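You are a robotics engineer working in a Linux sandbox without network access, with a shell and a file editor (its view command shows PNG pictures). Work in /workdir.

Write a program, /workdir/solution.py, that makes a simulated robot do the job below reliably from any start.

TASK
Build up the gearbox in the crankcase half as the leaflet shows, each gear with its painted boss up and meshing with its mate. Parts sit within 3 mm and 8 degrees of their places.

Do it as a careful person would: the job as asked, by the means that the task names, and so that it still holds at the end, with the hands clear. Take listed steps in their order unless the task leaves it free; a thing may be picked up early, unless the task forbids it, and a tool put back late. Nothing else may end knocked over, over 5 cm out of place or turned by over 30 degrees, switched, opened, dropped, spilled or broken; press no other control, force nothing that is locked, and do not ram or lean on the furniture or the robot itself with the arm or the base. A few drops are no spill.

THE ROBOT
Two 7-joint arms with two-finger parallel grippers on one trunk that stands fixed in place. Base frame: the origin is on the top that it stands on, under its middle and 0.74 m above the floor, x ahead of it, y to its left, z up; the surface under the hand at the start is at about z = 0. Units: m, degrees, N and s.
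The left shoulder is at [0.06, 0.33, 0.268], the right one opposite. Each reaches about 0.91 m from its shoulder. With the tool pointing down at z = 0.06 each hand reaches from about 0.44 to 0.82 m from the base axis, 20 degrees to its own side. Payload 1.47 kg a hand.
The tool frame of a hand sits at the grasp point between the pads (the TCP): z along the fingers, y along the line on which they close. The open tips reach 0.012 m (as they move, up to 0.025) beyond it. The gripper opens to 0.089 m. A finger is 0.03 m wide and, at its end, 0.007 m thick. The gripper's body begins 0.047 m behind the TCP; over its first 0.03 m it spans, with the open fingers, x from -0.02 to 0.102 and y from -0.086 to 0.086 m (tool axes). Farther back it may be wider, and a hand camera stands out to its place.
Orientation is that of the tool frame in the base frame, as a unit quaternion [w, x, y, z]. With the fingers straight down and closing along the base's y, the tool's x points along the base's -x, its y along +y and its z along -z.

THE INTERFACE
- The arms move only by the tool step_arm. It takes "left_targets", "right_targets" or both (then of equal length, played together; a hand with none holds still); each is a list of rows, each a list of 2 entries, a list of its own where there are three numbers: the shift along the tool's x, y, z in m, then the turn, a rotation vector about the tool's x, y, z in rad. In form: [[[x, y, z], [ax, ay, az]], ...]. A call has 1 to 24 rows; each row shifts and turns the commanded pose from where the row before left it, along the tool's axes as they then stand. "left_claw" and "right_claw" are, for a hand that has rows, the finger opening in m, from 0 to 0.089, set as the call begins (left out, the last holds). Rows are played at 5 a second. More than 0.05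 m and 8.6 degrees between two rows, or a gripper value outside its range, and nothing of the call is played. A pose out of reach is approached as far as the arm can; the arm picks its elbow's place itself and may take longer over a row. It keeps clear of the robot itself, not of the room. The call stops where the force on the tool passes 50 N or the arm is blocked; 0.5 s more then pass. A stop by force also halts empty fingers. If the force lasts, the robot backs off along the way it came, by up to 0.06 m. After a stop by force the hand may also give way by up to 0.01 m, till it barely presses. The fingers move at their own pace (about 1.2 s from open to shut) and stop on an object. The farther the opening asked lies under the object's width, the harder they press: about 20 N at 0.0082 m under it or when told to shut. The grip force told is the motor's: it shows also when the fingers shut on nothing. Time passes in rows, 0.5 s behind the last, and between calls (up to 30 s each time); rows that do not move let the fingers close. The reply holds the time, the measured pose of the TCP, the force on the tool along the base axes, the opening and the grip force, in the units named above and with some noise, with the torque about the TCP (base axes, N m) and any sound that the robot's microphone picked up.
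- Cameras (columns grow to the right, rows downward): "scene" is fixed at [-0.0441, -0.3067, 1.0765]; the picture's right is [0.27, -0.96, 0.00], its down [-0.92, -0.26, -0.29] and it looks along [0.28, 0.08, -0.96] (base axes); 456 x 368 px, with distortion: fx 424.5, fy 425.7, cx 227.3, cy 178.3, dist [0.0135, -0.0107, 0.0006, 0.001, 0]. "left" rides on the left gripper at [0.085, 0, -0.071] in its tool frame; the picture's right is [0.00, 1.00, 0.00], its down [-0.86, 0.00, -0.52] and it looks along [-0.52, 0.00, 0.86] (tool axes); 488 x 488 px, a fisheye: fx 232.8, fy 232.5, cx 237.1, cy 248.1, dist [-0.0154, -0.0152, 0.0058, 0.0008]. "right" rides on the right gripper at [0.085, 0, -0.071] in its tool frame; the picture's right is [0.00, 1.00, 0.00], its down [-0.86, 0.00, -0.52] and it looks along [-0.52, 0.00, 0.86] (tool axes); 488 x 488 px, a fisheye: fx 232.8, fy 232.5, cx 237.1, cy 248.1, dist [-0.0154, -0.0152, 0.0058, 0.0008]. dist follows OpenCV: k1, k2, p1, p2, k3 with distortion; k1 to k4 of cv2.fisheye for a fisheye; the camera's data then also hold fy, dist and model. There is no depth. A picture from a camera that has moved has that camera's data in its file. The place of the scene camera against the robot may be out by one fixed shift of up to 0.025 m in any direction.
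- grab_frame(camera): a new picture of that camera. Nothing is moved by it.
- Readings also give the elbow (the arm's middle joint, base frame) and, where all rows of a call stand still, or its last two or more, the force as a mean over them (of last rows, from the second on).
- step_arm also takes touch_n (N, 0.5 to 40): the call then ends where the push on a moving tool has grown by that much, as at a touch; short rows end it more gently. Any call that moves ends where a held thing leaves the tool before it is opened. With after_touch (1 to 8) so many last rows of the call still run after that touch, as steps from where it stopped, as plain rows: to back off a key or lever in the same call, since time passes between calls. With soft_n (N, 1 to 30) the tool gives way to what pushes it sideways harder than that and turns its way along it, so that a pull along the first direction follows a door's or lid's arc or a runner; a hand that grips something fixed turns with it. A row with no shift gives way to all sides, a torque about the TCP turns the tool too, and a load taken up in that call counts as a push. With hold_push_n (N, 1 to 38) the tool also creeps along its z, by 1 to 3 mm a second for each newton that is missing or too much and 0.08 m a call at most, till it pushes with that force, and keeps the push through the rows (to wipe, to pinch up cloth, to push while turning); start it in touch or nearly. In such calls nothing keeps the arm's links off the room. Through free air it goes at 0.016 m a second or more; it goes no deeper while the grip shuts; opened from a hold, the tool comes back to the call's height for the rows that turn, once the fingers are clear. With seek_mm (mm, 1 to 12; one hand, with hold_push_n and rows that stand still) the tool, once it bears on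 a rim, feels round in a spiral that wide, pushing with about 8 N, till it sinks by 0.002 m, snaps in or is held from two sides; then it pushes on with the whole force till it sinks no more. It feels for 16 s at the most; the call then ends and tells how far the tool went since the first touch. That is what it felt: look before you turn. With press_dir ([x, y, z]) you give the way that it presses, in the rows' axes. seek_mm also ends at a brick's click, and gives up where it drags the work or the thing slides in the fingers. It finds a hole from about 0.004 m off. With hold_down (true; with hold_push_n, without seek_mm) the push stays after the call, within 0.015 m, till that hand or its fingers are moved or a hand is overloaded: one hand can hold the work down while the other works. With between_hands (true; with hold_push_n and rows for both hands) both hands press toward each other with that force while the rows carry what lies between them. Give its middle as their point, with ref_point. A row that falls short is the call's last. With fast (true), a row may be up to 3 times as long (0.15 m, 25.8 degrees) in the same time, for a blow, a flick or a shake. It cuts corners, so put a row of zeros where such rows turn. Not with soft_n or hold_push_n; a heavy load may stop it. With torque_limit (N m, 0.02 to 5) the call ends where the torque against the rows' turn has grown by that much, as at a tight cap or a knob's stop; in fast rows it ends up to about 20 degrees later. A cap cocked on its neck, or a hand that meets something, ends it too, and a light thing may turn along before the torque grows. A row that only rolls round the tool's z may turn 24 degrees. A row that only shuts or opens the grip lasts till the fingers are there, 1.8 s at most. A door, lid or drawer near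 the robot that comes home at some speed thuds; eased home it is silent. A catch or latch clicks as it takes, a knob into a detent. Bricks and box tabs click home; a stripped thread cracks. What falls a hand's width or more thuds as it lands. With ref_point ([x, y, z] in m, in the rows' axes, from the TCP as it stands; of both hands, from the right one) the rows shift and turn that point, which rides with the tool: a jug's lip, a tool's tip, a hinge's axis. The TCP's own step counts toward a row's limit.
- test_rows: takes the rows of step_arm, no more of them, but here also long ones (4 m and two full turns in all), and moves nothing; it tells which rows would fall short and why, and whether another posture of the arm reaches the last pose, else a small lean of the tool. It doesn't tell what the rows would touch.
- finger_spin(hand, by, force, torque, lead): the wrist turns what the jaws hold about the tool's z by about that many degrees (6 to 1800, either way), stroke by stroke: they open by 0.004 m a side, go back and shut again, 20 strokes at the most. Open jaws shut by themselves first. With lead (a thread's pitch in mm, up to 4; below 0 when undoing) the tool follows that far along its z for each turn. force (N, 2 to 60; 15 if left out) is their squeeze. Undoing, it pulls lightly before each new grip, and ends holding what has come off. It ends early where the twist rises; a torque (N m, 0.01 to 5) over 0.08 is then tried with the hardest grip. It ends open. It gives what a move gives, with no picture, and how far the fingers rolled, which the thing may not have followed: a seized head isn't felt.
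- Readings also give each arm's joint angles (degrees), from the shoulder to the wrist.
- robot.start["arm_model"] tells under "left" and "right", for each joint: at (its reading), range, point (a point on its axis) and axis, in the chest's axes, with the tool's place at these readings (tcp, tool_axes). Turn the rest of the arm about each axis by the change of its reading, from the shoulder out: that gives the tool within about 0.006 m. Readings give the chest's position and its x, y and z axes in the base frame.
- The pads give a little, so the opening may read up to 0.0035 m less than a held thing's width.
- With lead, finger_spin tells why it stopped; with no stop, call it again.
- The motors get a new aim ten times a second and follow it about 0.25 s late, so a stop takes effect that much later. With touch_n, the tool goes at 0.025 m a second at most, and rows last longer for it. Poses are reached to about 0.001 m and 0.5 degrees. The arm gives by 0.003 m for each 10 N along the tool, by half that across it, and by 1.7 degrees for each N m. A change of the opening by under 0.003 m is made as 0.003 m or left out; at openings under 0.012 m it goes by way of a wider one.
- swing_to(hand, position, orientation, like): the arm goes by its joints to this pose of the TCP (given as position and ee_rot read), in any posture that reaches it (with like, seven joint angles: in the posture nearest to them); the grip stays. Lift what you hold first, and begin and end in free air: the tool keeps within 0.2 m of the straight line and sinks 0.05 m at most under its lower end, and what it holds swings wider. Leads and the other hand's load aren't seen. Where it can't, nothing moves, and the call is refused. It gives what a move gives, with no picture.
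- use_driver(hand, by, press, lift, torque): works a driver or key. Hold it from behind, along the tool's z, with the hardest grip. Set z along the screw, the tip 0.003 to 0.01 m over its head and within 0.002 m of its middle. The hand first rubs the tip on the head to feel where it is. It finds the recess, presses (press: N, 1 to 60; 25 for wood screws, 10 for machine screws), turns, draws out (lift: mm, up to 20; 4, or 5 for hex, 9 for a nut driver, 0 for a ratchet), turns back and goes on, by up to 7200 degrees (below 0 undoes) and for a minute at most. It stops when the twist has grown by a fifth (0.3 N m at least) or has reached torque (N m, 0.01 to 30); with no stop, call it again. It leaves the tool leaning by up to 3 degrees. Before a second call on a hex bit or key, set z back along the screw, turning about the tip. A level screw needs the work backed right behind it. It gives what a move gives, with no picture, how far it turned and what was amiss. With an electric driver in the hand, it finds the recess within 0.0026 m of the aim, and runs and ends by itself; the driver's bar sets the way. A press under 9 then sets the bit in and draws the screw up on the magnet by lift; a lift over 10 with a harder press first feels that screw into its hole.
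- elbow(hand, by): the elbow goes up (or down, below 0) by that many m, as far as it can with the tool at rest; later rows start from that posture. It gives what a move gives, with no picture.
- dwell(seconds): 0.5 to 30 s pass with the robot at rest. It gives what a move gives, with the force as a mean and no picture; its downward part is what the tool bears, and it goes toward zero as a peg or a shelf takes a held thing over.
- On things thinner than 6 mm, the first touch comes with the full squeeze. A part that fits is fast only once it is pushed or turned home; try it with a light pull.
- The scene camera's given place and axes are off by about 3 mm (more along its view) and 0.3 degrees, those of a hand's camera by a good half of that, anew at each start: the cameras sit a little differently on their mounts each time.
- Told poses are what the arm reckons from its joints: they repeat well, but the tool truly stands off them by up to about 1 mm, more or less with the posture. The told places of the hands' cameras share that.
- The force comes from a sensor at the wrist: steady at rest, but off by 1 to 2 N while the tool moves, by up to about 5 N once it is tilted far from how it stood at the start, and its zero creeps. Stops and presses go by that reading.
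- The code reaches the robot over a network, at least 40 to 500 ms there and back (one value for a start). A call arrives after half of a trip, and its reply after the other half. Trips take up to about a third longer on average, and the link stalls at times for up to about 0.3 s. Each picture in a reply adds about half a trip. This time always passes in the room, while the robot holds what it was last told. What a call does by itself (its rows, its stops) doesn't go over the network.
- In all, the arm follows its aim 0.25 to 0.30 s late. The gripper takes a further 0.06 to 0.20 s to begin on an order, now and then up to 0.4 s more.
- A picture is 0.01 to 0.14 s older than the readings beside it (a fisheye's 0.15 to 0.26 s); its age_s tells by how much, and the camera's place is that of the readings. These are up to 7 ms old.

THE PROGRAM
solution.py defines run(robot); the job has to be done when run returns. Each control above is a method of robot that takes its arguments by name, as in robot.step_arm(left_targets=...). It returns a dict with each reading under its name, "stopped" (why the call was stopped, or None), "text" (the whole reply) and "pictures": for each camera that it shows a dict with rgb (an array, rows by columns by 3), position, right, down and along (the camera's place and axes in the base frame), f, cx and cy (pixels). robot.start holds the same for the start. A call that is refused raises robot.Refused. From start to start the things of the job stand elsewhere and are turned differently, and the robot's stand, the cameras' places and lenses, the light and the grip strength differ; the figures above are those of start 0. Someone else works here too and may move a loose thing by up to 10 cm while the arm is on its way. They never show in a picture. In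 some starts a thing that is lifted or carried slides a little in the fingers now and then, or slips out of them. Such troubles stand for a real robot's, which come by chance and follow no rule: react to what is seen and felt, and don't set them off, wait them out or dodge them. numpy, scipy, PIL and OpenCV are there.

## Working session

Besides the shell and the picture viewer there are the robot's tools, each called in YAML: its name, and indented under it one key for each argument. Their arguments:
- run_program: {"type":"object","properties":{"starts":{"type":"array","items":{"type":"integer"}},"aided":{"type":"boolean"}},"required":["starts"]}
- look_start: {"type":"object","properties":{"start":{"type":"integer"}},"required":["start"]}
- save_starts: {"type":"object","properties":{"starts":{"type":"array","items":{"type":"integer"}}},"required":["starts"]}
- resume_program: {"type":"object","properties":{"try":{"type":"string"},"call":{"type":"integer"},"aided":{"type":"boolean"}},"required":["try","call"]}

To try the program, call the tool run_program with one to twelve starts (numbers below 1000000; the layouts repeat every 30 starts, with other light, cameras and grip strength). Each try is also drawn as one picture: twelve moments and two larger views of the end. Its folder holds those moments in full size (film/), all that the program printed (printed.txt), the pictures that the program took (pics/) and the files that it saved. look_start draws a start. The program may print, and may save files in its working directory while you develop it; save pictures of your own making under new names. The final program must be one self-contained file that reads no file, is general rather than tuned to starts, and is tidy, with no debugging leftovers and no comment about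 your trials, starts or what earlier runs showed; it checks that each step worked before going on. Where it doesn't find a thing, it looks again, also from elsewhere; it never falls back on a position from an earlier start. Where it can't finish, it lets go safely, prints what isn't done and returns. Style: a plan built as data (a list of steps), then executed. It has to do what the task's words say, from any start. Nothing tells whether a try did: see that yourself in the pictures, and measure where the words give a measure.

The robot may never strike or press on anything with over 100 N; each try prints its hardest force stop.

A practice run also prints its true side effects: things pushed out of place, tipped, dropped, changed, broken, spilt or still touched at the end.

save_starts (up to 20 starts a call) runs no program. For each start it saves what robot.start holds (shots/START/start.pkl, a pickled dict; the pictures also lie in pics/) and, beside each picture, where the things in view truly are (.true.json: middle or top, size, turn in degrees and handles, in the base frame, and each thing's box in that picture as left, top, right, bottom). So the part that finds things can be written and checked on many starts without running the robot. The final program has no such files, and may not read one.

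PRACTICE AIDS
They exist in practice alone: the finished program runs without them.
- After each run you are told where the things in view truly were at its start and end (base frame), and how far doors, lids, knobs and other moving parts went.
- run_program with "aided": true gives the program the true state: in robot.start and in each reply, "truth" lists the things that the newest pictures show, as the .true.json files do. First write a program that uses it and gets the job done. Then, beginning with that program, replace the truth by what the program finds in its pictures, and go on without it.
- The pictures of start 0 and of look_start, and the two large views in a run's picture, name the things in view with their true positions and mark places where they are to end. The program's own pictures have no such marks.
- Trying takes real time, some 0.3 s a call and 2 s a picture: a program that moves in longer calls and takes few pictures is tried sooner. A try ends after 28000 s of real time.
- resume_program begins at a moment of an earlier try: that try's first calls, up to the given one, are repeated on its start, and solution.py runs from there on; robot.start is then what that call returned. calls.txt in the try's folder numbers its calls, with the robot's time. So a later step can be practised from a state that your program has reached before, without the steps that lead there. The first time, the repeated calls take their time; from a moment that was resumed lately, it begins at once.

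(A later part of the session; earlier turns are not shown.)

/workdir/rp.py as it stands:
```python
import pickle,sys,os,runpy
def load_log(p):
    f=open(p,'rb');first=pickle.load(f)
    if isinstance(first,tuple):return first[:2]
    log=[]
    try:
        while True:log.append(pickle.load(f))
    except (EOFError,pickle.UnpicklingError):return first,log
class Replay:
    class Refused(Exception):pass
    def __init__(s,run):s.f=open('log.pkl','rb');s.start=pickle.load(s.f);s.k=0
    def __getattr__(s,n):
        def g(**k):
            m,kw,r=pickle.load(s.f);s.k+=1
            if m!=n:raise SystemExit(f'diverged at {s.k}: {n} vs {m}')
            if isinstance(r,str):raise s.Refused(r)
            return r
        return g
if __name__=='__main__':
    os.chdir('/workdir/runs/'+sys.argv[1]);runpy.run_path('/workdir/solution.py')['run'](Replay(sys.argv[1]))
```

run_program:
  starts: [42,43,44,45,47,48,51,52,59,69,81,62]
  aided: true

```text
start 42: the program ran to its end; ended at 1094 s after 572 calls; force stops 0; side effects: none; picture: runs/030_start42/film.png
truly, at the start (base frame, m): shaft bearing middle [0.094, -0.09, 0.006], turned -138.0 degrees; shaft bearing middle [0.166, 0.202, 0.018], turned 24.0 degrees; main shaft middle [0.466, 0.254, 0.052], turned 168.0 degrees; lay shaft middle [0.411, 0.235, 0.065], turned -90.0 degrees; white marked lay gear middle [0.405, -0.205, 0.02], turned -162.0 degrees; red marked main gear middle [0.251, 0.302, 0.02], turned -40.0 degrees; red marked lay gear middle [0.435, -0.374, 0.02], turned 108.0 degrees; yellow marked main gear middle [0.333, 0.26, 0.02], turned -90.0 degrees; yellow marked lay gear middle [0.308, -0.23, 0.02], turned -90.0 degrees; blue marked main gear middle [0.319,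 0.338, 0.02], turned 71.0 degrees; blue marked lay gear middle [0.283, -0.362, 0.02], turned -124.0 degrees; thrust washer middle [0.248, 0.19, 0.021], turned -90.0 degrees; thrust washer middle [0.248, 0.25, 0.021], turned -90.0 degrees; shift drum middle [0.288, 0.184, 0.058], turned 159.0 degrees; kick start spindle middle [0.411, 0.338, 0.062], turned -90.0 degrees; oil strainer middle [0.193, -0.23, 0.029], turned -90.0 degrees
truly, at the end (base frame, m): shaft bearing middle [0.319, -0.003, 0.056], turned 176.0 degrees; main shaft middle [0.319, -0.003, 0.09], turned 92.0 degrees; lay shaft middle [0.319, -0.045, 0.09], turned -129.0 degrees; white marked lay gear middle [0.319, -0.045, 0.071], turned -97.0 degrees; red marked lay gear middle [0.319, -0.045, 0.087], turned -165.0 degrees; yellow marked main gear middle [0.319, -0.003, 0.103], turned -135.0 degrees; yellow marked lay gear middle [0.319, -0.044, 0.103], turned -27.0 degrees; blue marked main gear middle [0.319, -0.003, 0.119], turned 0.0 degrees; blue marked lay gear middle [0.32, -0.045, 0.119], turned -6.0 degrees; thrust washer middle [0.319, -0.044, 0.128], turned -89.0 degrees; thrust washer middle [0.319, -0.003, 0.128], turned -84.0 degrees; shift drum middle [0.379, -0.021, 0.084], turned 170.0 degrees; kick start spindle middle [0.307, -0.103, 0.082], turned -169.0 degrees; oil strainer middle [0.263, -0.01, 0.053], turned 90.0 degrees; hollow dowel middle [0.245, -0.111, 0.06], turned -47.0 degrees; hollow dowel middle [0.394, 0.085, 0.06], turned -28.0 degrees
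[107] main shaft: it slipped out of the fingers
[297] blue main gear: it is not where it was
[317] blue main gear: it slipped out of the fingers
[445] shift drum: it slipped out of the fingers
[572] The gearbox is built up.
[572] sim 1094 cpu 72 mem 280

start 43: the program ran to its end; ended at 971 s after 450 calls; force stops 0; side effects: none; picture: runs/030_start43/film.png
truly, at the start (base frame, m): shaft bearing middle [0.112, 0.152, 0.006], turned -165.0 degrees; shaft bearing middle [0.203, -0.152, 0.018], turned -27.0 degrees; main shaft middle [0.428, 0.025, 0.064], turned -78.0 degrees; lay shaft middle [0.461, 0.085, 0.065], turned -90.0 degrees; white marked lay gear middle [0.448, -0.38, 0.02], turned -90.0 degrees; red marked main gear middle [0.383, 0.035, 0.02], turned -90.0 degrees; red marked lay gear middle [0.488, -0.504, 0.02], turned -24.0 degrees; yellow marked main gear middle [0.366, 0.104, 0.02], turned 48.0 degrees; yellow marked lay gear middle [0.344, -0.363, 0.02], turned 58.0 degrees; blue marked main gear middle [0.337, 0.192, 0.02], turned 77.0 degrees; blue marked lay gear middle [0.358, -0.475, 0.02], turned -90.0 degrees; thrust washer middle [0.298, 0.04, 0.021], turned -90.0 degrees; thrust washer middle [0.298, 0.1, 0.021], turned -90.0 degrees; shift drum middle [0.518, 0.181, 0.046], turned 76.0 degrees; kick start spindle middle [0.407, 0.188, 0.056], turned 127.0 degrees; oil strainer middle [0.243, -0.38, 0.029], turned -90.0 degrees
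truly, at the end (base frame, m): shaft bearing middle [0.369, -0.153, 0.056], turned -37.0 degrees; main shaft middle [0.369, -0.153, 0.09], turned -139.0 degrees; lay shaft middle [0.369, -0.195, 0.09], turned -77.0 degrees; white marked lay gear middle [0.369, -0.195, 0.071], turned -127.0 degrees; red marked main gear middle [0.369, -0.152, 0.087], turned -107.0 degrees; red marked lay gear middle [0.37, -0.194, 0.087], turned 95.0 degrees; yellow marked main gear middle [0.369, -0.152, 0.103], turned 24.0 degrees; yellow marked lay gear middle [0.369, -0.194, 0.103], turned 170.0 degrees; blue marked main gear middle [0.37, -0.152, 0.119], turned 20.0 degrees; blue marked lay gear middle [0.37, -0.195, 0.119], turned 15.0 degrees; thrust washer middle [0.37, -0.153, 0.128], turned -84.0 degrees; thrust washer middle [0.37, -0.194, 0.128], turned -81.0 degrees; shift drum middle [0.429, -0.171, 0.084], turned 74.0 degrees; kick start spindle middle [0.357, -0.253, 0.082], turned 111.0 degrees; oil strainer middle [0.314, -0.16, 0.053], turned -90.0 degrees; hollow dowel middle [0.295, -0.261, 0.06], turned -47.0 degrees
[450] The gearbox is built up.
[450] sim 971 cpu 53 mem 280

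start 44: the program ran to its end; ended at 1044 s after 502 calls; force stops 0; side effects: none; picture: runs/030_start44/film.png
truly, at the start (base frame, m): shaft bearing middle [0.229, 0.102, 0.018], turned -3.0 degrees; shaft bearing middle [0.204, 0.18, 0.018], turned 114.0 degrees; main shaft middle [0.494, 0.175, 0.064], turned 85.0 degrees; lay shaft middle [0.461, 0.235, 0.065], turned -90.0 degrees; white marked lay gear middle [0.448, -0.23, 0.02], turned -90.0 degrees; red marked main gear middle [0.414, 0.173, 0.02], turned -144.0 degrees; red marked lay gear middle [0.448, -0.367, 0.02], turned 111.0 degrees; yellow marked main gear middle [0.399, 0.253, 0.02], turned -118.0 degrees; yellow marked lay gear middle [0.359, -0.207, 0.02], turned 167.0 degrees; blue marked main gear middle [0.375, 0.354, 0.02], turned -157.0 degrees; blue marked lay gear middle [0.366, -0.299, 0.02], turned 86.0 degrees; thrust washer middle [0.298, 0.19, 0.021], turned -90.0 degrees; thrust washer middle [0.298, 0.25, 0.021], turned -90.0 degrees; shift drum middle [0.323, 0.245, 0.058], turned 37.0 degrees; kick start spindle middle [0.512, 0.275, 0.044], turned 156.0 degrees; oil strainer middle [0.243, -0.23, 0.029], turned -90.0 degrees
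truly, at the end (base frame, m): main shaft middle [0.369, -0.003, 0.09], turned 58.0 degrees; lay shaft middle [0.369, -0.045, 0.09], turned -129.0 degrees; white marked lay gear middle [0.369, -0.045, 0.071], turned -18.0 degrees; red marked main gear middle [0.369, -0.003, 0.087], turned 133.0 degrees; red marked lay gear middle [0.369, -0.045, 0.087], turned -165.0 degrees; yellow marked main gear middle [0.369, -0.003, 0.103], turned 173.0 degrees; yellow marked lay gear middle [0.369, -0.045, 0.103], turned -103.0 degrees; blue marked main gear middle [0.369, -0.003, 0.119], turned -148.0 degrees; blue marked lay gear middle [0.369, -0.045, 0.119], turned 165.0 degrees; thrust washer middle [0.369, -0.003, 0.128], turned -93.0 degrees; thrust washer middle [0.369, -0.045, 0.128], turned -108.0 degrees; shift drum middle [0.429, -0.021, 0.084], turned 39.0 degrees; kick start spindle middle [0.357, -0.103, 0.082], turned 90.0 degrees; oil strainer middle [0.313, -0.01, 0.053], turned -90.0 degrees; hollow dowel middle [0.295, -0.111, 0.06], turned 8.0 degrees; hollow dowel middle [0.444, 0.085, 0.06], turned 24.0 degrees
[78] lay shaft's bearing: it slipped out of the fingers
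[300] blue lay gear: it slipped out of the fingers
[502] The gearbox is built up.
[502] sim 1044 cpu 55 mem 275

start 45: the program ran to its end; ended at 1162 s after 617 calls; force stops 0; side effects: none; picture: runs/030_start45/film.png
truly, at the start (base frame, m): shaft bearing middle [0.144, 0.215, 0.006], turned 118.0 degrees; shaft bearing middle [0.199, 0.132, 0.018], turned 1.0 degrees; main shaft middle [0.461, 0.235, 0.065], turned -90.0 degrees; lay shaft middle [0.462, 0.285, 0.065], turned -90.0 degrees; white marked lay gear middle [0.448, -0.18, 0.02], turned -90.0 degrees; red marked main gear middle [0.396, 0.237, 0.02], turned 71.0 degrees; red marked lay gear middle [0.463, -0.328, 0.02], turned -121.0 degrees; yellow marked main gear middle [0.405, 0.295, 0.02], turned -64.0 degrees; yellow marked lay gear middle [0.303, -0.136, 0.02], turned -73.0 degrees; blue marked main gear middle [0.383, 0.385, 0.02], turned -90.0 degrees; blue marked lay gear middle [0.335, -0.267, 0.02], turned 5.0 degrees; thrust washer middle [0.298, 0.24, 0.021], turned -90.0 degrees; thrust washer middle [0.298, 0.3, 0.021], turned -90.0 degrees; shift drum middle [0.513, 0.296, 0.046], turned -21.0 degrees; kick start spindle middle [0.311, 0.366, 0.056], turned 3.0 degrees; oil strainer middle [0.243, -0.18, 0.029], turned -90.0 degrees
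truly, at the end (base frame, m): main shaft middle [0.369, 0.047, 0.09], turned -102.0 degrees; lay shaft middle [0.369, 0.005, 0.09], turned -140.0 degrees; white marked lay gear middle [0.369, 0.004, 0.071], turned -26.0 degrees; red marked main gear middle [0.37, 0.046, 0.087], turned 7.0 degrees; red marked lay gear middle [0.369, 0.004, 0.087], turned -52.0 degrees; yellow marked main gear middle [0.369, 0.047, 0.103], turned -116.0 degrees; yellow marked lay gear middle [0.37, 0.005, 0.103], turned -114.0 degrees; blue marked main gear middle [0.37, 0.047, 0.119], turned 161.0 degrees; blue marked lay gear middle [0.369, 0.005, 0.119], turned 77.0 degrees; thrust washer middle [0.369, 0.047, 0.128], turned -100.0 degrees; thrust washer middle [0.369, 0.004, 0.128], turned -101.0 degrees; shift drum middle [0.429, 0.029, 0.084], turned -32.0 degrees; kick start spindle middle [0.357, -0.053, 0.082], turned -80.0 degrees; oil strainer middle [0.313, 0.04, 0.053], turned -91.0 degrees; hollow dowel middle [0.295, -0.061, 0.06], turned -143.0 degrees; hollow dowel middle [0.444, 0.135, 0.06], turned 177.0 degrees
[207] red lay gear: it slipped out of the fingers
[248] yellow main gear: it slipped out of the fingers
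[269] yellow main gear: it slipped out of the fingers
[312] yellow lay gear: it slipped out of the fingers
[617] The gearbox is built up.
[617] sim 1162 cpu 78 mem 512

start 47: the program ran to its end; ended at 860 s after 454 calls; force stops 0; side effects: none; picture: runs/030_start47/film.png
truly, at the start (base frame, m): shaft bearing middle [0.2, -0.046, 0.018], turned -167.0 degrees; shaft bearing middle [0.229, 0.399, 0.018], turned -1.0 degrees; main shaft middle [0.461, 0.235, 0.065], turned -90.0 degrees; lay shaft middle [0.462, 0.285, 0.065], turned -90.0 degrees; white marked lay gear middle [0.448, -0.18, 0.02], turned -90.0 degrees; red marked main gear middle [0.512, 0.308, 0.014], turned -61.0 degrees; red marked lay gear middle [0.438, -0.308, 0.02], turned -122.0 degrees; yellow marked main gear middle [0.368, 0.308, 0.02], turned 98.0 degrees; yellow marked lay gear middle [0.362, -0.148, 0.02], turned -23.0 degrees; blue marked main gear middle [0.517, 0.399, 0.015], turned 129.0 degrees; blue marked lay gear middle [0.332, -0.297, 0.02], turned -107.0 degrees; thrust washer middle [0.298, 0.24, 0.021], turned -90.0 degrees; thrust washer middle [0.298, 0.3, 0.021], turned -90.0 degrees; shift drum middle [0.39, 0.404, 0.058], turned 64.0 degrees; kick start spindle middle [0.329, 0.221, 0.056], turned 52.0 degrees; oil strainer middle [0.243, -0.18, 0.029], turned -90.0 degrees
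truly, at the end (base frame, m): shaft bearing middle [0.369, 0.047, 0.056], turned -133.0 degrees; main shaft middle [0.369, 0.047, 0.09], turned -144.0 degrees; lay shaft middle [0.369, 0.005, 0.09], turned -137.0 degrees; white marked lay gear middle [0.369, 0.005, 0.071], turned 2.0 degrees; red marked main gear middle [0.37, 0.047, 0.087], turned -74.0 degrees; red marked lay gear middle [0.369, 0.005, 0.087], turned -55.0 degrees; yellow marked main gear middle [0.369, 0.047, 0.103], turned 25.0 degrees; yellow marked lay gear middle [0.369, 0.005, 0.103], turned 53.0 degrees; blue marked main gear middle [0.37, 0.047, 0.119], turned 70.0 degrees; blue marked lay gear middle [0.369, 0.005, 0.119], turned -30.0 degrees; thrust washer middle [0.369, 0.005, 0.128], turned 94.0 degrees; thrust washer middle [0.37, 0.047, 0.128], turned -83.0 degrees; shift drum middle [0.429, 0.029, 0.084], turned 33.0 degrees; kick start spindle middle [0.357, -0.053, 0.082], turned 3.0 degrees; oil strainer middle [0.313, 0.04, 0.053], turned -90.0 degrees; hollow dowel middle [0.443, 0.135, 0.06], turned 171.0 degrees
[454] The gearbox is built up.
[454] sim 860 cpu 60 mem 274

start 48: the program ran to its end; ended at 925 s after 487 calls; force stops 0; side effects: none; picture: runs/030_start48/film.png
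truly, at the start (base frame, m): shaft bearing middle [0.19, -0.09, 0.018], turned -77.0 degrees; shaft bearing middle [0.053, -0.07, 0.006], turned -11.0 degrees; main shaft middle [0.467, 0.281, 0.052], turned -85.0 degrees; lay shaft middle [0.411, 0.235, 0.065], turned -90.0 degrees; white marked lay gear middle [0.404, -0.218, 0.02], turned 171.0 degrees; red marked main gear middle [0.333, 0.185, 0.02], turned -90.0 degrees; red marked lay gear middle [0.455, -0.318, 0.018], turned 24.0 degrees; yellow marked main gear middle [0.354, 0.242, 0.02], turned 106.0 degrees; yellow marked lay gear middle [0.307, -0.256, 0.02], turned 152.0 degrees; blue marked main gear middle [0.327, 0.324, 0.02], turned -27.0 degrees; blue marked lay gear middle [0.294, -0.357, 0.02], turned 169.0 degrees; thrust washer middle [0.248, 0.19, 0.021], turned -90.0 degrees; thrust washer middle [0.248, 0.25, 0.021], turned -90.0 degrees; shift drum middle [0.291, 0.255, 0.058], turned -101.0 degrees; kick start spindle middle [0.411, 0.338, 0.062], turned -90.0 degrees; oil strainer middle [0.193, -0.23, 0.029], turned -90.0 degrees
truly, at the end (base frame, m): shaft bearing middle [0.319, -0.003, 0.056], turned -25.0 degrees; main shaft middle [0.319, -0.003, 0.09], turned -138.0 degrees; lay shaft middle [0.319, -0.045, 0.09], turned -133.0 degrees; white marked lay gear middle [0.32, -0.046, 0.071], turned -126.0 degrees; red marked main gear middle [0.319, -0.003, 0.087], turned -114.0 degrees; red marked lay gear middle [0.319, -0.046, 0.087], turned 88.0 degrees; yellow marked lay gear middle [0.32, -0.045, 0.103], turned 134.0 degrees; blue marked main gear middle [0.319, -0.003, 0.119], turned -119.0 degrees; blue marked lay gear middle [0.319, -0.045, 0.119], turned -98.0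 degrees; thrust washer middle [0.319, -0.003, 0.128], turned -93.0 degrees; thrust washer middle [0.319, -0.046, 0.128], turned -101.0 degrees; shift drum middle [0.379, -0.021, 0.084], turned 178.0 degrees; kick start spindle middle [0.307, -0.103, 0.082], turned -162.0 degrees; oil strainer middle [0.263, -0.01, 0.053], turned 91.0 degrees; hollow dowel middle [0.394, 0.085, 0.06], turned 128.0 degrees; hollow dowel middle [0.245, -0.111, 0.06], turned -95.0 degrees
[232] yellow lay gear: it slipped out of the fingers
[487] The gearbox is built up.
[487] sim 925 cpu 60 mem 276

start 51: the program ran to its end; ended at 933 s after 470 calls; force stops 0; side effects: none; picture: runs/030_start51/film.png
truly, at the start (base frame, m): shaft bearing middle [0.259, 0.273, 0.018], turned 72.0 degrees; shaft bearing middle [0.102, 0.207, 0.006], turned 178.0 degrees; main shaft middle [0.528, 0.124, 0.05], turned 143.0 degrees; lay shaft middle [0.461, 0.185, 0.065], turned -90.0 degrees; white marked lay gear middle [0.474, -0.294, 0.02], turned -87.0 degrees; red marked main gear middle [0.512, 0.227, 0.014], turned 0.0 degrees; red marked lay gear middle [0.448, -0.375, 0.02], turned -90.0 degrees; yellow marked main gear middle [0.413, 0.154, 0.02], turned 163.0 degrees; yellow marked lay gear middle [0.358, -0.28, 0.02], turned -90.0 degrees; blue marked main gear middle [0.383, 0.285, 0.02], turned -90.0 degrees; blue marked lay gear middle [0.333, -0.427, 0.02], turned 167.0 degrees; thrust washer middle [0.298, 0.14, 0.021], turned -90.0 degrees; thrust washer middle [0.298, 0.2, 0.021], turned -90.0 degrees; shift drum middle [0.321, 0.273, 0.058], turned -33.0 degrees; kick start spindle middle [0.461, 0.288, 0.062], turned -90.0 degrees; oil strainer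 middle [0.243, -0.28, 0.029], turned -90.0 degrees
truly, at the end (base frame, m): shaft bearing middle [0.369, -0.053, 0.056], turned -38.0 degrees; main shaft middle [0.369, -0.053, 0.09], turned -16.0 degrees; lay shaft middle [0.369, -0.095, 0.09], turned -127.0 degrees; white marked lay gear middle [0.369, -0.095, 0.071], turned 10.0 degrees; red marked lay gear middle [0.369, -0.095, 0.087], turned -33.0 degrees; yellow marked lay gear middle [0.369, -0.095, 0.103], turned -1.0 degrees; blue marked main gear middle [0.369, -0.053, 0.119], turned 162.0 degrees; blue marked lay gear middle [0.369, -0.095, 0.119], turned -87.0 degrees; thrust washer middle [0.369, -0.054, 0.128], turned -95.0 degrees; thrust washer middle [0.369, -0.095, 0.128], turned -94.0 degrees; shift drum middle [0.429, -0.071, 0.084], turned -34.0 degrees; kick start spindle middle [0.357, -0.154, 0.082], turned -156.0 degrees; oil strainer middle [0.313, -0.06, 0.053], turned -89.0 degrees; hollow dowel middle [0.295, -0.162, 0.06], turned -139.0 degrees; hollow dowel middle [0.443, 0.035, 0.06], turned -176.0 degrees; blue work shirt middle [0.354, 0.478, 0.048], its own corners (two of the hem, then the upper outer ends) [[0.347, 0.572, 0.008], [0.373, 0.467, 0.006], [0.224, 0.559, 0.016], [0.415, 0.547, 0.005]], the middle of its top edge [0.32, 0.367, 0.008], 12% lying open
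[239] yellow lay gear: it slipped out of the fingers
[470] The gearbox is built up.
[470] sim 933 cpu 64 mem 288

start 52: the program ran to its end; ended at 1028 s after 470 calls; force stops 0; side effects: none; picture: runs/030_start52/film.png
truly, at the start (base frame, m): shaft bearing middle [0.189, 0.282, 0.018], turned 32.0 degrees; shaft bearing middle [0.247, 0.424, 0.018], turned -122.0 degrees; main shaft middle [0.42, 0.378, 0.064], turned -53.0 degrees; lay shaft middle [0.462, 0.335, 0.065], turned -90.0 degrees; white marked lay gear middle [0.455, -0.108, 0.02], turned 151.0 degrees; red marked main gear middle [0.344, 0.352, 0.02], turned 99.0 degrees; red marked lay gear middle [0.438, -0.238, 0.02], turned 54.0 degrees; yellow marked main gear middle [0.315, 0.412, 0.02], turned 111.0 degrees; yellow marked lay gear middle [0.303, -0.089, 0.02], turned 18.0 degrees; blue marked main gear middle [0.383, 0.435, 0.02], turned -90.0 degrees; blue marked lay gear middle [0.354, -0.182, 0.02], turned 170.0 degrees; thrust washer middle [0.298, 0.29, 0.021], turned -90.0 degrees; thrust washer middle [0.298, 0.35, 0.021], turned -90.0 degrees; shift drum middle [0.331, 0.276, 0.058], turned -75.0 degrees; kick start spindle middle [0.515, 0.355, 0.044], turned -123.0 degrees; oil strainer middle [0.243, -0.13, 0.029], turned -90.0 degrees
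truly, at the end (base frame, m): shaft bearing middle [0.369, 0.096, 0.056], turned 125.0 degrees; main shaft middle [0.369, 0.096, 0.09], turned -94.0 degrees; lay shaft middle [0.369, 0.055, 0.09], turned -141.0 degrees; white marked lay gear middle [0.369, 0.054, 0.071], turned 139.0 degrees; red marked main gear middle [0.369, 0.097, 0.087], turned -17.0 degrees; red marked lay gear middle [0.369, 0.054, 0.087], turned 139.0 degrees; yellow marked main gear middle [0.37, 0.097, 0.103], turned 34.0 degrees; yellow marked lay gear middle [0.369, 0.055, 0.103], turned 57.0 degrees; blue marked main gear middle [0.369, 0.097, 0.119], turned -169.0 degrees; blue marked lay gear middle [0.369, 0.054, 0.119], turned -119.0 degrees; thrust washer middle [0.37, 0.055, 0.128], turned -102.0 degrees; thrust washer middle [0.369, 0.096, 0.128], turned 109.0 degrees; shift drum middle [0.429, 0.078, 0.084], turned -69.0 degrees; kick start spindle middle [0.357, -0.004, 0.082], turned 161.0 degrees; oil strainer middle [0.313, 0.089, 0.053], turned -90.0 degrees; hollow dowel middle [0.444, 0.184, 0.06], turned -51.0 degrees
[470] The gearbox is built up.
[470] sim 1028 cpu 54 mem 278

start 59: the program ran to its end; ended at 1051 s after 581 calls; force stops 0; side effects: none; picture: runs/030_start59/film.png
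truly, at the start (base frame, m): shaft bearing middle [0.135, 0.032, 0.006], turned -55.0 degrees; shaft bearing middle [0.21, 0.162, 0.018], turned 55.0 degrees; main shaft middle [0.385, 0.119, 0.064], turned -173.0 degrees; lay shaft middle [0.462, 0.185, 0.065], turned -90.0 degrees; white marked lay gear middle [0.448, -0.28, 0.02], turned -90.0 degrees; red marked main gear middle [0.515, 0.226, 0.014], turned -10.0 degrees; red marked lay gear middle [0.488, -0.415, 0.02], turned -53.0 degrees; yellow marked main gear middle [0.404, 0.206, 0.02], turned -20.0 degrees; yellow marked lay gear middle [0.358, -0.28, 0.02], turned -90.0 degrees; blue marked main gear middle [0.33, 0.304, 0.02], turned 143.0 degrees; blue marked lay gear middle [0.402, -0.369, 0.02], turned -149.0 degrees; thrust washer middle [0.298, 0.14, 0.021], turned -90.0 degrees; thrust washer middle [0.298, 0.2, 0.021], turned -90.0 degrees; shift drum middle [0.312, 0.16, 0.058], turned 2.0 degrees; kick start spindle middle [0.387, 0.303, 0.026], turned 93.0 degrees; oil strainer middle [0.243, -0.28, 0.029], turned -90.0 degrees
truly, at the end (base frame, m): shaft bearing middle [0.369, -0.053, 0.056], turned -11.0 degrees; main shaft middle [0.369, -0.053, 0.09], turned 167.0 degrees; lay shaft middle [0.369, -0.095, 0.09], turned -128.0 degrees; white marked lay gear middle [0.37, -0.095, 0.071], turned -10.0 degrees; red marked lay gear middle [0.37, -0.095, 0.087], turned 37.0 degrees; yellow marked lay gear middle [0.37, -0.095, 0.103], turned 14.0 degrees; blue marked main gear middle [0.369, -0.053, 0.119], turned 68.0 degrees; blue marked lay gear middle [0.37, -0.095, 0.119], turned -36.0 degrees; thrust washer middle [0.37, -0.095, 0.128], turned -86.0 degrees; thrust washer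 middle [0.369, -0.053, 0.128], turned -112.0 degrees; shift drum middle [0.429, -0.071, 0.084], turned -63.0 degrees; kick start spindle middle [0.357, -0.153, 0.082], turned 16.0 degrees; oil strainer middle [0.313, -0.06, 0.053], turned -89.0 degrees; hollow dowel middle [0.295, -0.161, 0.06], turned 1.0 degrees; hollow dowel middle [0.444, 0.035, 0.06], turned -81.0 degrees; blue work shirt middle [0.333, 0.481, 0.048], its own corners (two of the hem, then the upper outer ends) [[0.322, 0.575, 0.008], [0.352, 0.471, 0.006], [0.2, 0.557, 0.016], [0.391, 0.552, 0.005]], the middle of its top edge [0.303, 0.369, 0.008], 12% lying open
[75] lay shaft's bearing: it slipped out of the fingers
[96] lay shaft's bearing: it slipped out of the fingers
[206] red main gear: it lies otherwise than it seemed
[327] blue main gear: it slipped out of the fingers
[581] The gearbox is built up.
[581] sim 1051 cpu 89 mem 473

start 69: the program ran to its end; ended at 1169 s after 596 calls; force stops 0; side effects: none; picture: runs/030_start69/film.png
truly, at the start (base frame, m): shaft bearing middle [0.148, -0.072, 0.006], turned -60.0 degrees; shaft bearing middle [0.24, 0.121, 0.018], turned 149.0 degrees; main shaft middle [0.461, 0.135, 0.065], turned -90.0 degrees; lay shaft middle [0.461, 0.185, 0.065], turned -90.0 degrees; white marked lay gear middle [0.442, -0.294, 0.02], turned 103.0 degrees; red marked main gear middle [0.383, 0.135, 0.02], turned -90.0 degrees; red marked lay gear middle [0.448, -0.375, 0.02], turned -90.0 degrees; yellow marked main gear middle [0.383, 0.21, 0.02], turned -90.0 degrees; yellow marked lay gear middle [0.355, -0.309, 0.02], turned 175.0 degrees; blue marked main gear middle [0.356, 0.285, 0.02], turned 152.0 degrees; blue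 marked lay gear middle [0.337, -0.427, 0.02], turned 53.0 degrees; thrust washer middle [0.298, 0.14, 0.021], turned -90.0 degrees; thrust washer middle [0.298, 0.2, 0.021], turned -90.0 degrees; shift drum middle [0.511, 0.214, 0.046], turned -143.0 degrees; kick start spindle middle [0.382, 0.283, 0.032], turned 54.0 degrees; oil strainer middle [0.243, -0.28, 0.029], turned -90.0 degrees
truly, at the end (base frame, m): shaft bearing middle [0.369, -0.053, 0.056], turned 167.0 degrees; main shaft middle [0.369, -0.053, 0.09], turned -147.0 degrees; lay shaft middle [0.369, -0.095, 0.09], turned -128.0 degrees; white marked lay gear middle [0.369, -0.095, 0.071], turned -155.0 degrees; red marked main gear middle [0.369, -0.053, 0.087], turned -59.0 degrees; red marked lay gear middle [0.37, -0.095, 0.087], turned 9.0 degrees; yellow marked main gear middle [0.369, -0.053, 0.103], turned -129.0 degrees; yellow marked lay gear middle [0.37, -0.095, 0.103], turned -82.0 degrees; blue marked main gear middle [0.369, -0.053, 0.119], turned 134.0 degrees; blue marked lay gear middle [0.37, -0.095, 0.119], turned 160.0 degrees; thrust washer middle [0.369, -0.053, 0.128], turned -94.0 degrees; thrust washer middle [0.37, -0.095, 0.128], turned -110.0 degrees; shift drum middle [0.429, -0.071, 0.084], turned -148.0 degrees; kick start spindle middle [0.357, -0.153, 0.082], turned -2.0 degrees; oil strainer middle [0.313, -0.06, 0.053], turned -90.0 degrees; hollow dowel middle [0.295, -0.161, 0.06], turned -145.0 degrees
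[174] red main gear: it slipped out of the fingers
[283] red lay gear: it slipped out of the fingers
[348] yellow lay gear: it slipped out of the fingers
[596] The gearbox is built up.
[596] sim 1169 cpu 110 mem 290

start 81: the program ran to its end; ended at 888 s after 464 calls; force stops 0; side effects: none; picture: runs/030_start81/film.png
truly, at the start (base frame, m): shaft bearing middle [0.259, 0.273, 0.018], turned 72.0 degrees; shaft bearing middle [0.102, 0.207, 0.006], turned 178.0 degrees; main shaft middle [0.528, 0.124, 0.05], turned 143.0 degrees; lay shaft middle [0.461, 0.185, 0.065], turned -90.0 degrees; white marked lay gear middle [0.474, -0.294, 0.02], turned -87.0 degrees; red marked main gear middle [0.512, 0.227, 0.014], turned 0.0 degrees; red marked lay gear middle [0.448, -0.375, 0.02], turned -90.0 degrees; yellow marked main gear middle [0.413, 0.154, 0.02], turned 163.0 degrees; yellow marked lay gear middle [0.358, -0.28, 0.02], turned -90.0 degrees; blue marked main gear middle [0.383, 0.285, 0.02], turned -90.0 degrees; blue marked lay gear middle [0.333, -0.427, 0.02], turned 167.0 degrees; thrust washer middle [0.298, 0.14, 0.021], turned -90.0 degrees; thrust washer middle [0.298, 0.2, 0.021], turned -90.0 degrees; shift drum middle [0.321, 0.273, 0.058], turned -33.0 degrees; kick start spindle middle [0.461, 0.288, 0.062], turned -90.0 degrees; oil strainer middle [0.243, -0.28, 0.029], turned -90.0 degrees
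truly, at the end (base frame, m): shaft bearing middle [0.369, -0.053, 0.056], turned -35.0 degrees; main shaft middle [0.369, -0.053, 0.09], turned -16.0 degrees; lay shaft middle [0.369, -0.095, 0.09], turned -123.0 degrees; white marked lay gear middle [0.369, -0.095, 0.071], turned 11.0 degrees; red marked lay gear middle [0.37, -0.095, 0.087], turned 2.0 degrees; yellow marked lay gear middle [0.369, -0.095, 0.103], turned -16.0 degrees; blue marked main gear middle [0.369, -0.053, 0.119], turned 168.0 degrees; blue marked lay gear middle [0.37, -0.095, 0.119], turned -76.0 degrees; thrust washer middle [0.369, -0.054, 0.128], turned -91.0 degrees; thrust washer middle [0.369, -0.096, 0.128], turned -99.0 degrees; shift drum middle [0.429, -0.072, 0.084], turned -36.0 degrees; kick start spindle middle [0.357, -0.153, 0.082], turned -163.0 degrees; oil strainer middle [0.313, -0.06, 0.053], turned -90.0 degrees; hollow dowel middle [0.295, -0.162, 0.06], turned -139.0 degrees; hollow dowel middle [0.444, 0.034, 0.06], turned -170.0 degrees; blue work shirt middle [0.354, 0.478, 0.048], its own corners (two of the hem, then the upper outer ends) [[0.347, 0.572, 0.008], [0.373, 0.467, 0.006], [0.224, 0.559, 0.016], [0.415, 0.547, 0.005]], the middle of its top edge [0.32, 0.367, 0.008], 12% lying open
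[184] red lay gear: it is not where it was
[464] The gearbox is built up.
[464] sim 888 cpu 68 mem 282

start 62: the program ran to its end; ended at 936 s after 517 calls; force stops 0; side effects: none; picture: runs/030_start62/film.png
truly, at the start (base frame, m): shaft bearing middle [0.196, -0.018, 0.018], turned 24.0 degrees; shaft bearing middle [0.241, 0.333, 0.018], turned 20.0 degrees; main shaft middle [0.398, 0.381, 0.064], turned 65.0 degrees; lay shaft middle [0.462, 0.285, 0.065], turned -90.0 degrees; white marked lay gear middle [0.446, -0.159, 0.02], turned -30.0 degrees; red marked main gear middle [0.425, 0.22, 0.02], turned 89.0 degrees; red marked lay gear middle [0.511, -0.303, 0.016], turned 118.0 degrees; yellow marked main gear middle [0.379, 0.305, 0.02], turned -80.0 degrees; yellow marked lay gear middle [0.347, -0.186, 0.02], turned -147.0 degrees; blue marked main gear middle [0.311, 0.394, 0.02], turned -20.0 degrees; blue marked lay gear middle [0.414, -0.306, 0.02], turned 168.0 degrees; thrust washer middle [0.298, 0.24, 0.021], turned -90.0 degrees; thrust washer middle [0.298, 0.3, 0.021], turned -90.0 degrees; shift drum middle [0.321, 0.246, 0.058], turned 86.0 degrees; kick start spindle middle [0.389, 0.362, 0.026], turned -108.0 degrees; oil strainer middle [0.243, -0.18, 0.029], turned -90.0 degrees
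truly, at the end (base frame, m): shaft bearing middle [0.369, 0.047, 0.056], turned 57.0 degrees; main shaft middle [0.369, 0.047, 0.09], turned 12.0 degrees; lay shaft middle [0.369, 0.005, 0.09], turned -144.0 degrees; white marked lay gear middle [0.369, 0.005, 0.071], turned 31.0 degrees; red marked main gear middle [0.37, 0.047, 0.087], turned 29.0 degrees; red marked lay gear middle [0.369, 0.004, 0.087], turned -168.0 degrees; yellow marked main gear middle [0.369, 0.047, 0.103], turned -132.0 degrees; yellow marked lay gear middle [0.369, 0.005, 0.103], turned -93.0 degrees; blue marked main gear middle [0.37, 0.047, 0.119], turned -26.0 degrees; blue marked lay gear middle [0.369, 0.005, 0.119], turned -111.0 degrees; thrust washer middle [0.369, 0.005, 0.128], turned -102.0 degrees; thrust washer middle [0.369, 0.047, 0.128], turned 106.0 degrees; shift drum middle [0.429, 0.029, 0.084], turned 36.0 degrees; kick start spindle middle [0.357, -0.053, 0.082], turned 16.0 degrees; oil strainer middle [0.313, 0.04, 0.053], turned -90.0 degrees; hollow dowel middle [0.444, 0.135, 0.06], turned -133.0 degrees
[197] red lay gear: it is not where it was
[517] The gearbox is built up.
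[517] sim 936 cpu 60 mem 278
```

```bash
cd /workdir; export OMP_NUM_THREADS=1 OPENBLAS_NUM_THREADS=1; cat t_moved.py; python t_moved.py runs/030_* 2>&1 | tail -40
```

```text
"for each run: where the truth of a thing changed between two pictures though it was not carried"
import sys,glob,numpy as np
from rp import load_log
for run in sys.argv[1:]:
    start,log=load_log(f'runs/{run}/log.pkl');seen={};E=[]
    tr=open(f'runs/{run}/trace.txt').read().split('\n')
    car=[(int(l.split('[')[1].split(']')[0]),l.split('carry t')[1]) for l in tr if l.startswith('==')]
    for k,(n,kw,r) in enumerate(log):
        if n!='grab_frame' or not r.get('truth'):continue
        by={}
        for t in r['truth']:by.setdefault(t['name'],[]).append(t)
        for nm,ts in by.items():
            for t in ts:
                c=1000*np.array(t['centre']);old=seen.setdefault(nm,[])
                m=min(old,key=lambda o:np.linalg.norm(o[1]-c),default=None)
                if m is not None and np.linalg.norm(m[1]-c)<3:m[0]=k+1;continue
                if m is not None and k>30:
                    k0=max(o[0] for o in old) if nm not in('shaft bearing','thrust washer','dowel') else m[0]
                    busy=[x for i,(a,x) in enumerate(car) if a<=k+1 and (i+1==len(car) or car[i+1][0]>=k0)]
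                    if not any(all(w in x for w in nm.replace('marked ','').replace('shaft bearing','bearing').split()) for x in busy):print(run,nm,'between',k0,k+1,m[1].round(),'>',c.round(),'tilt',t['tilt'],[x[:40] for x in busy])
                old.append([k+1,c])
Traceback (most recent call last):
  File "/workdir/t_moved.py", line 5, in <module>
    start,log=load_log(f'runs/{run}/log.pkl');seen={};E=[]
              ~~~~~~~~^^^^^^^^^^^^^^^^^^^^^^^
  File "/workdir/rp.py", line 3, in load_log
    f=open(p,'rb');first=pickle.load(f)
FileNotFoundError: [Errno 2] No such file or directory: 'runs/runs/030_start42/log.pkl'
```

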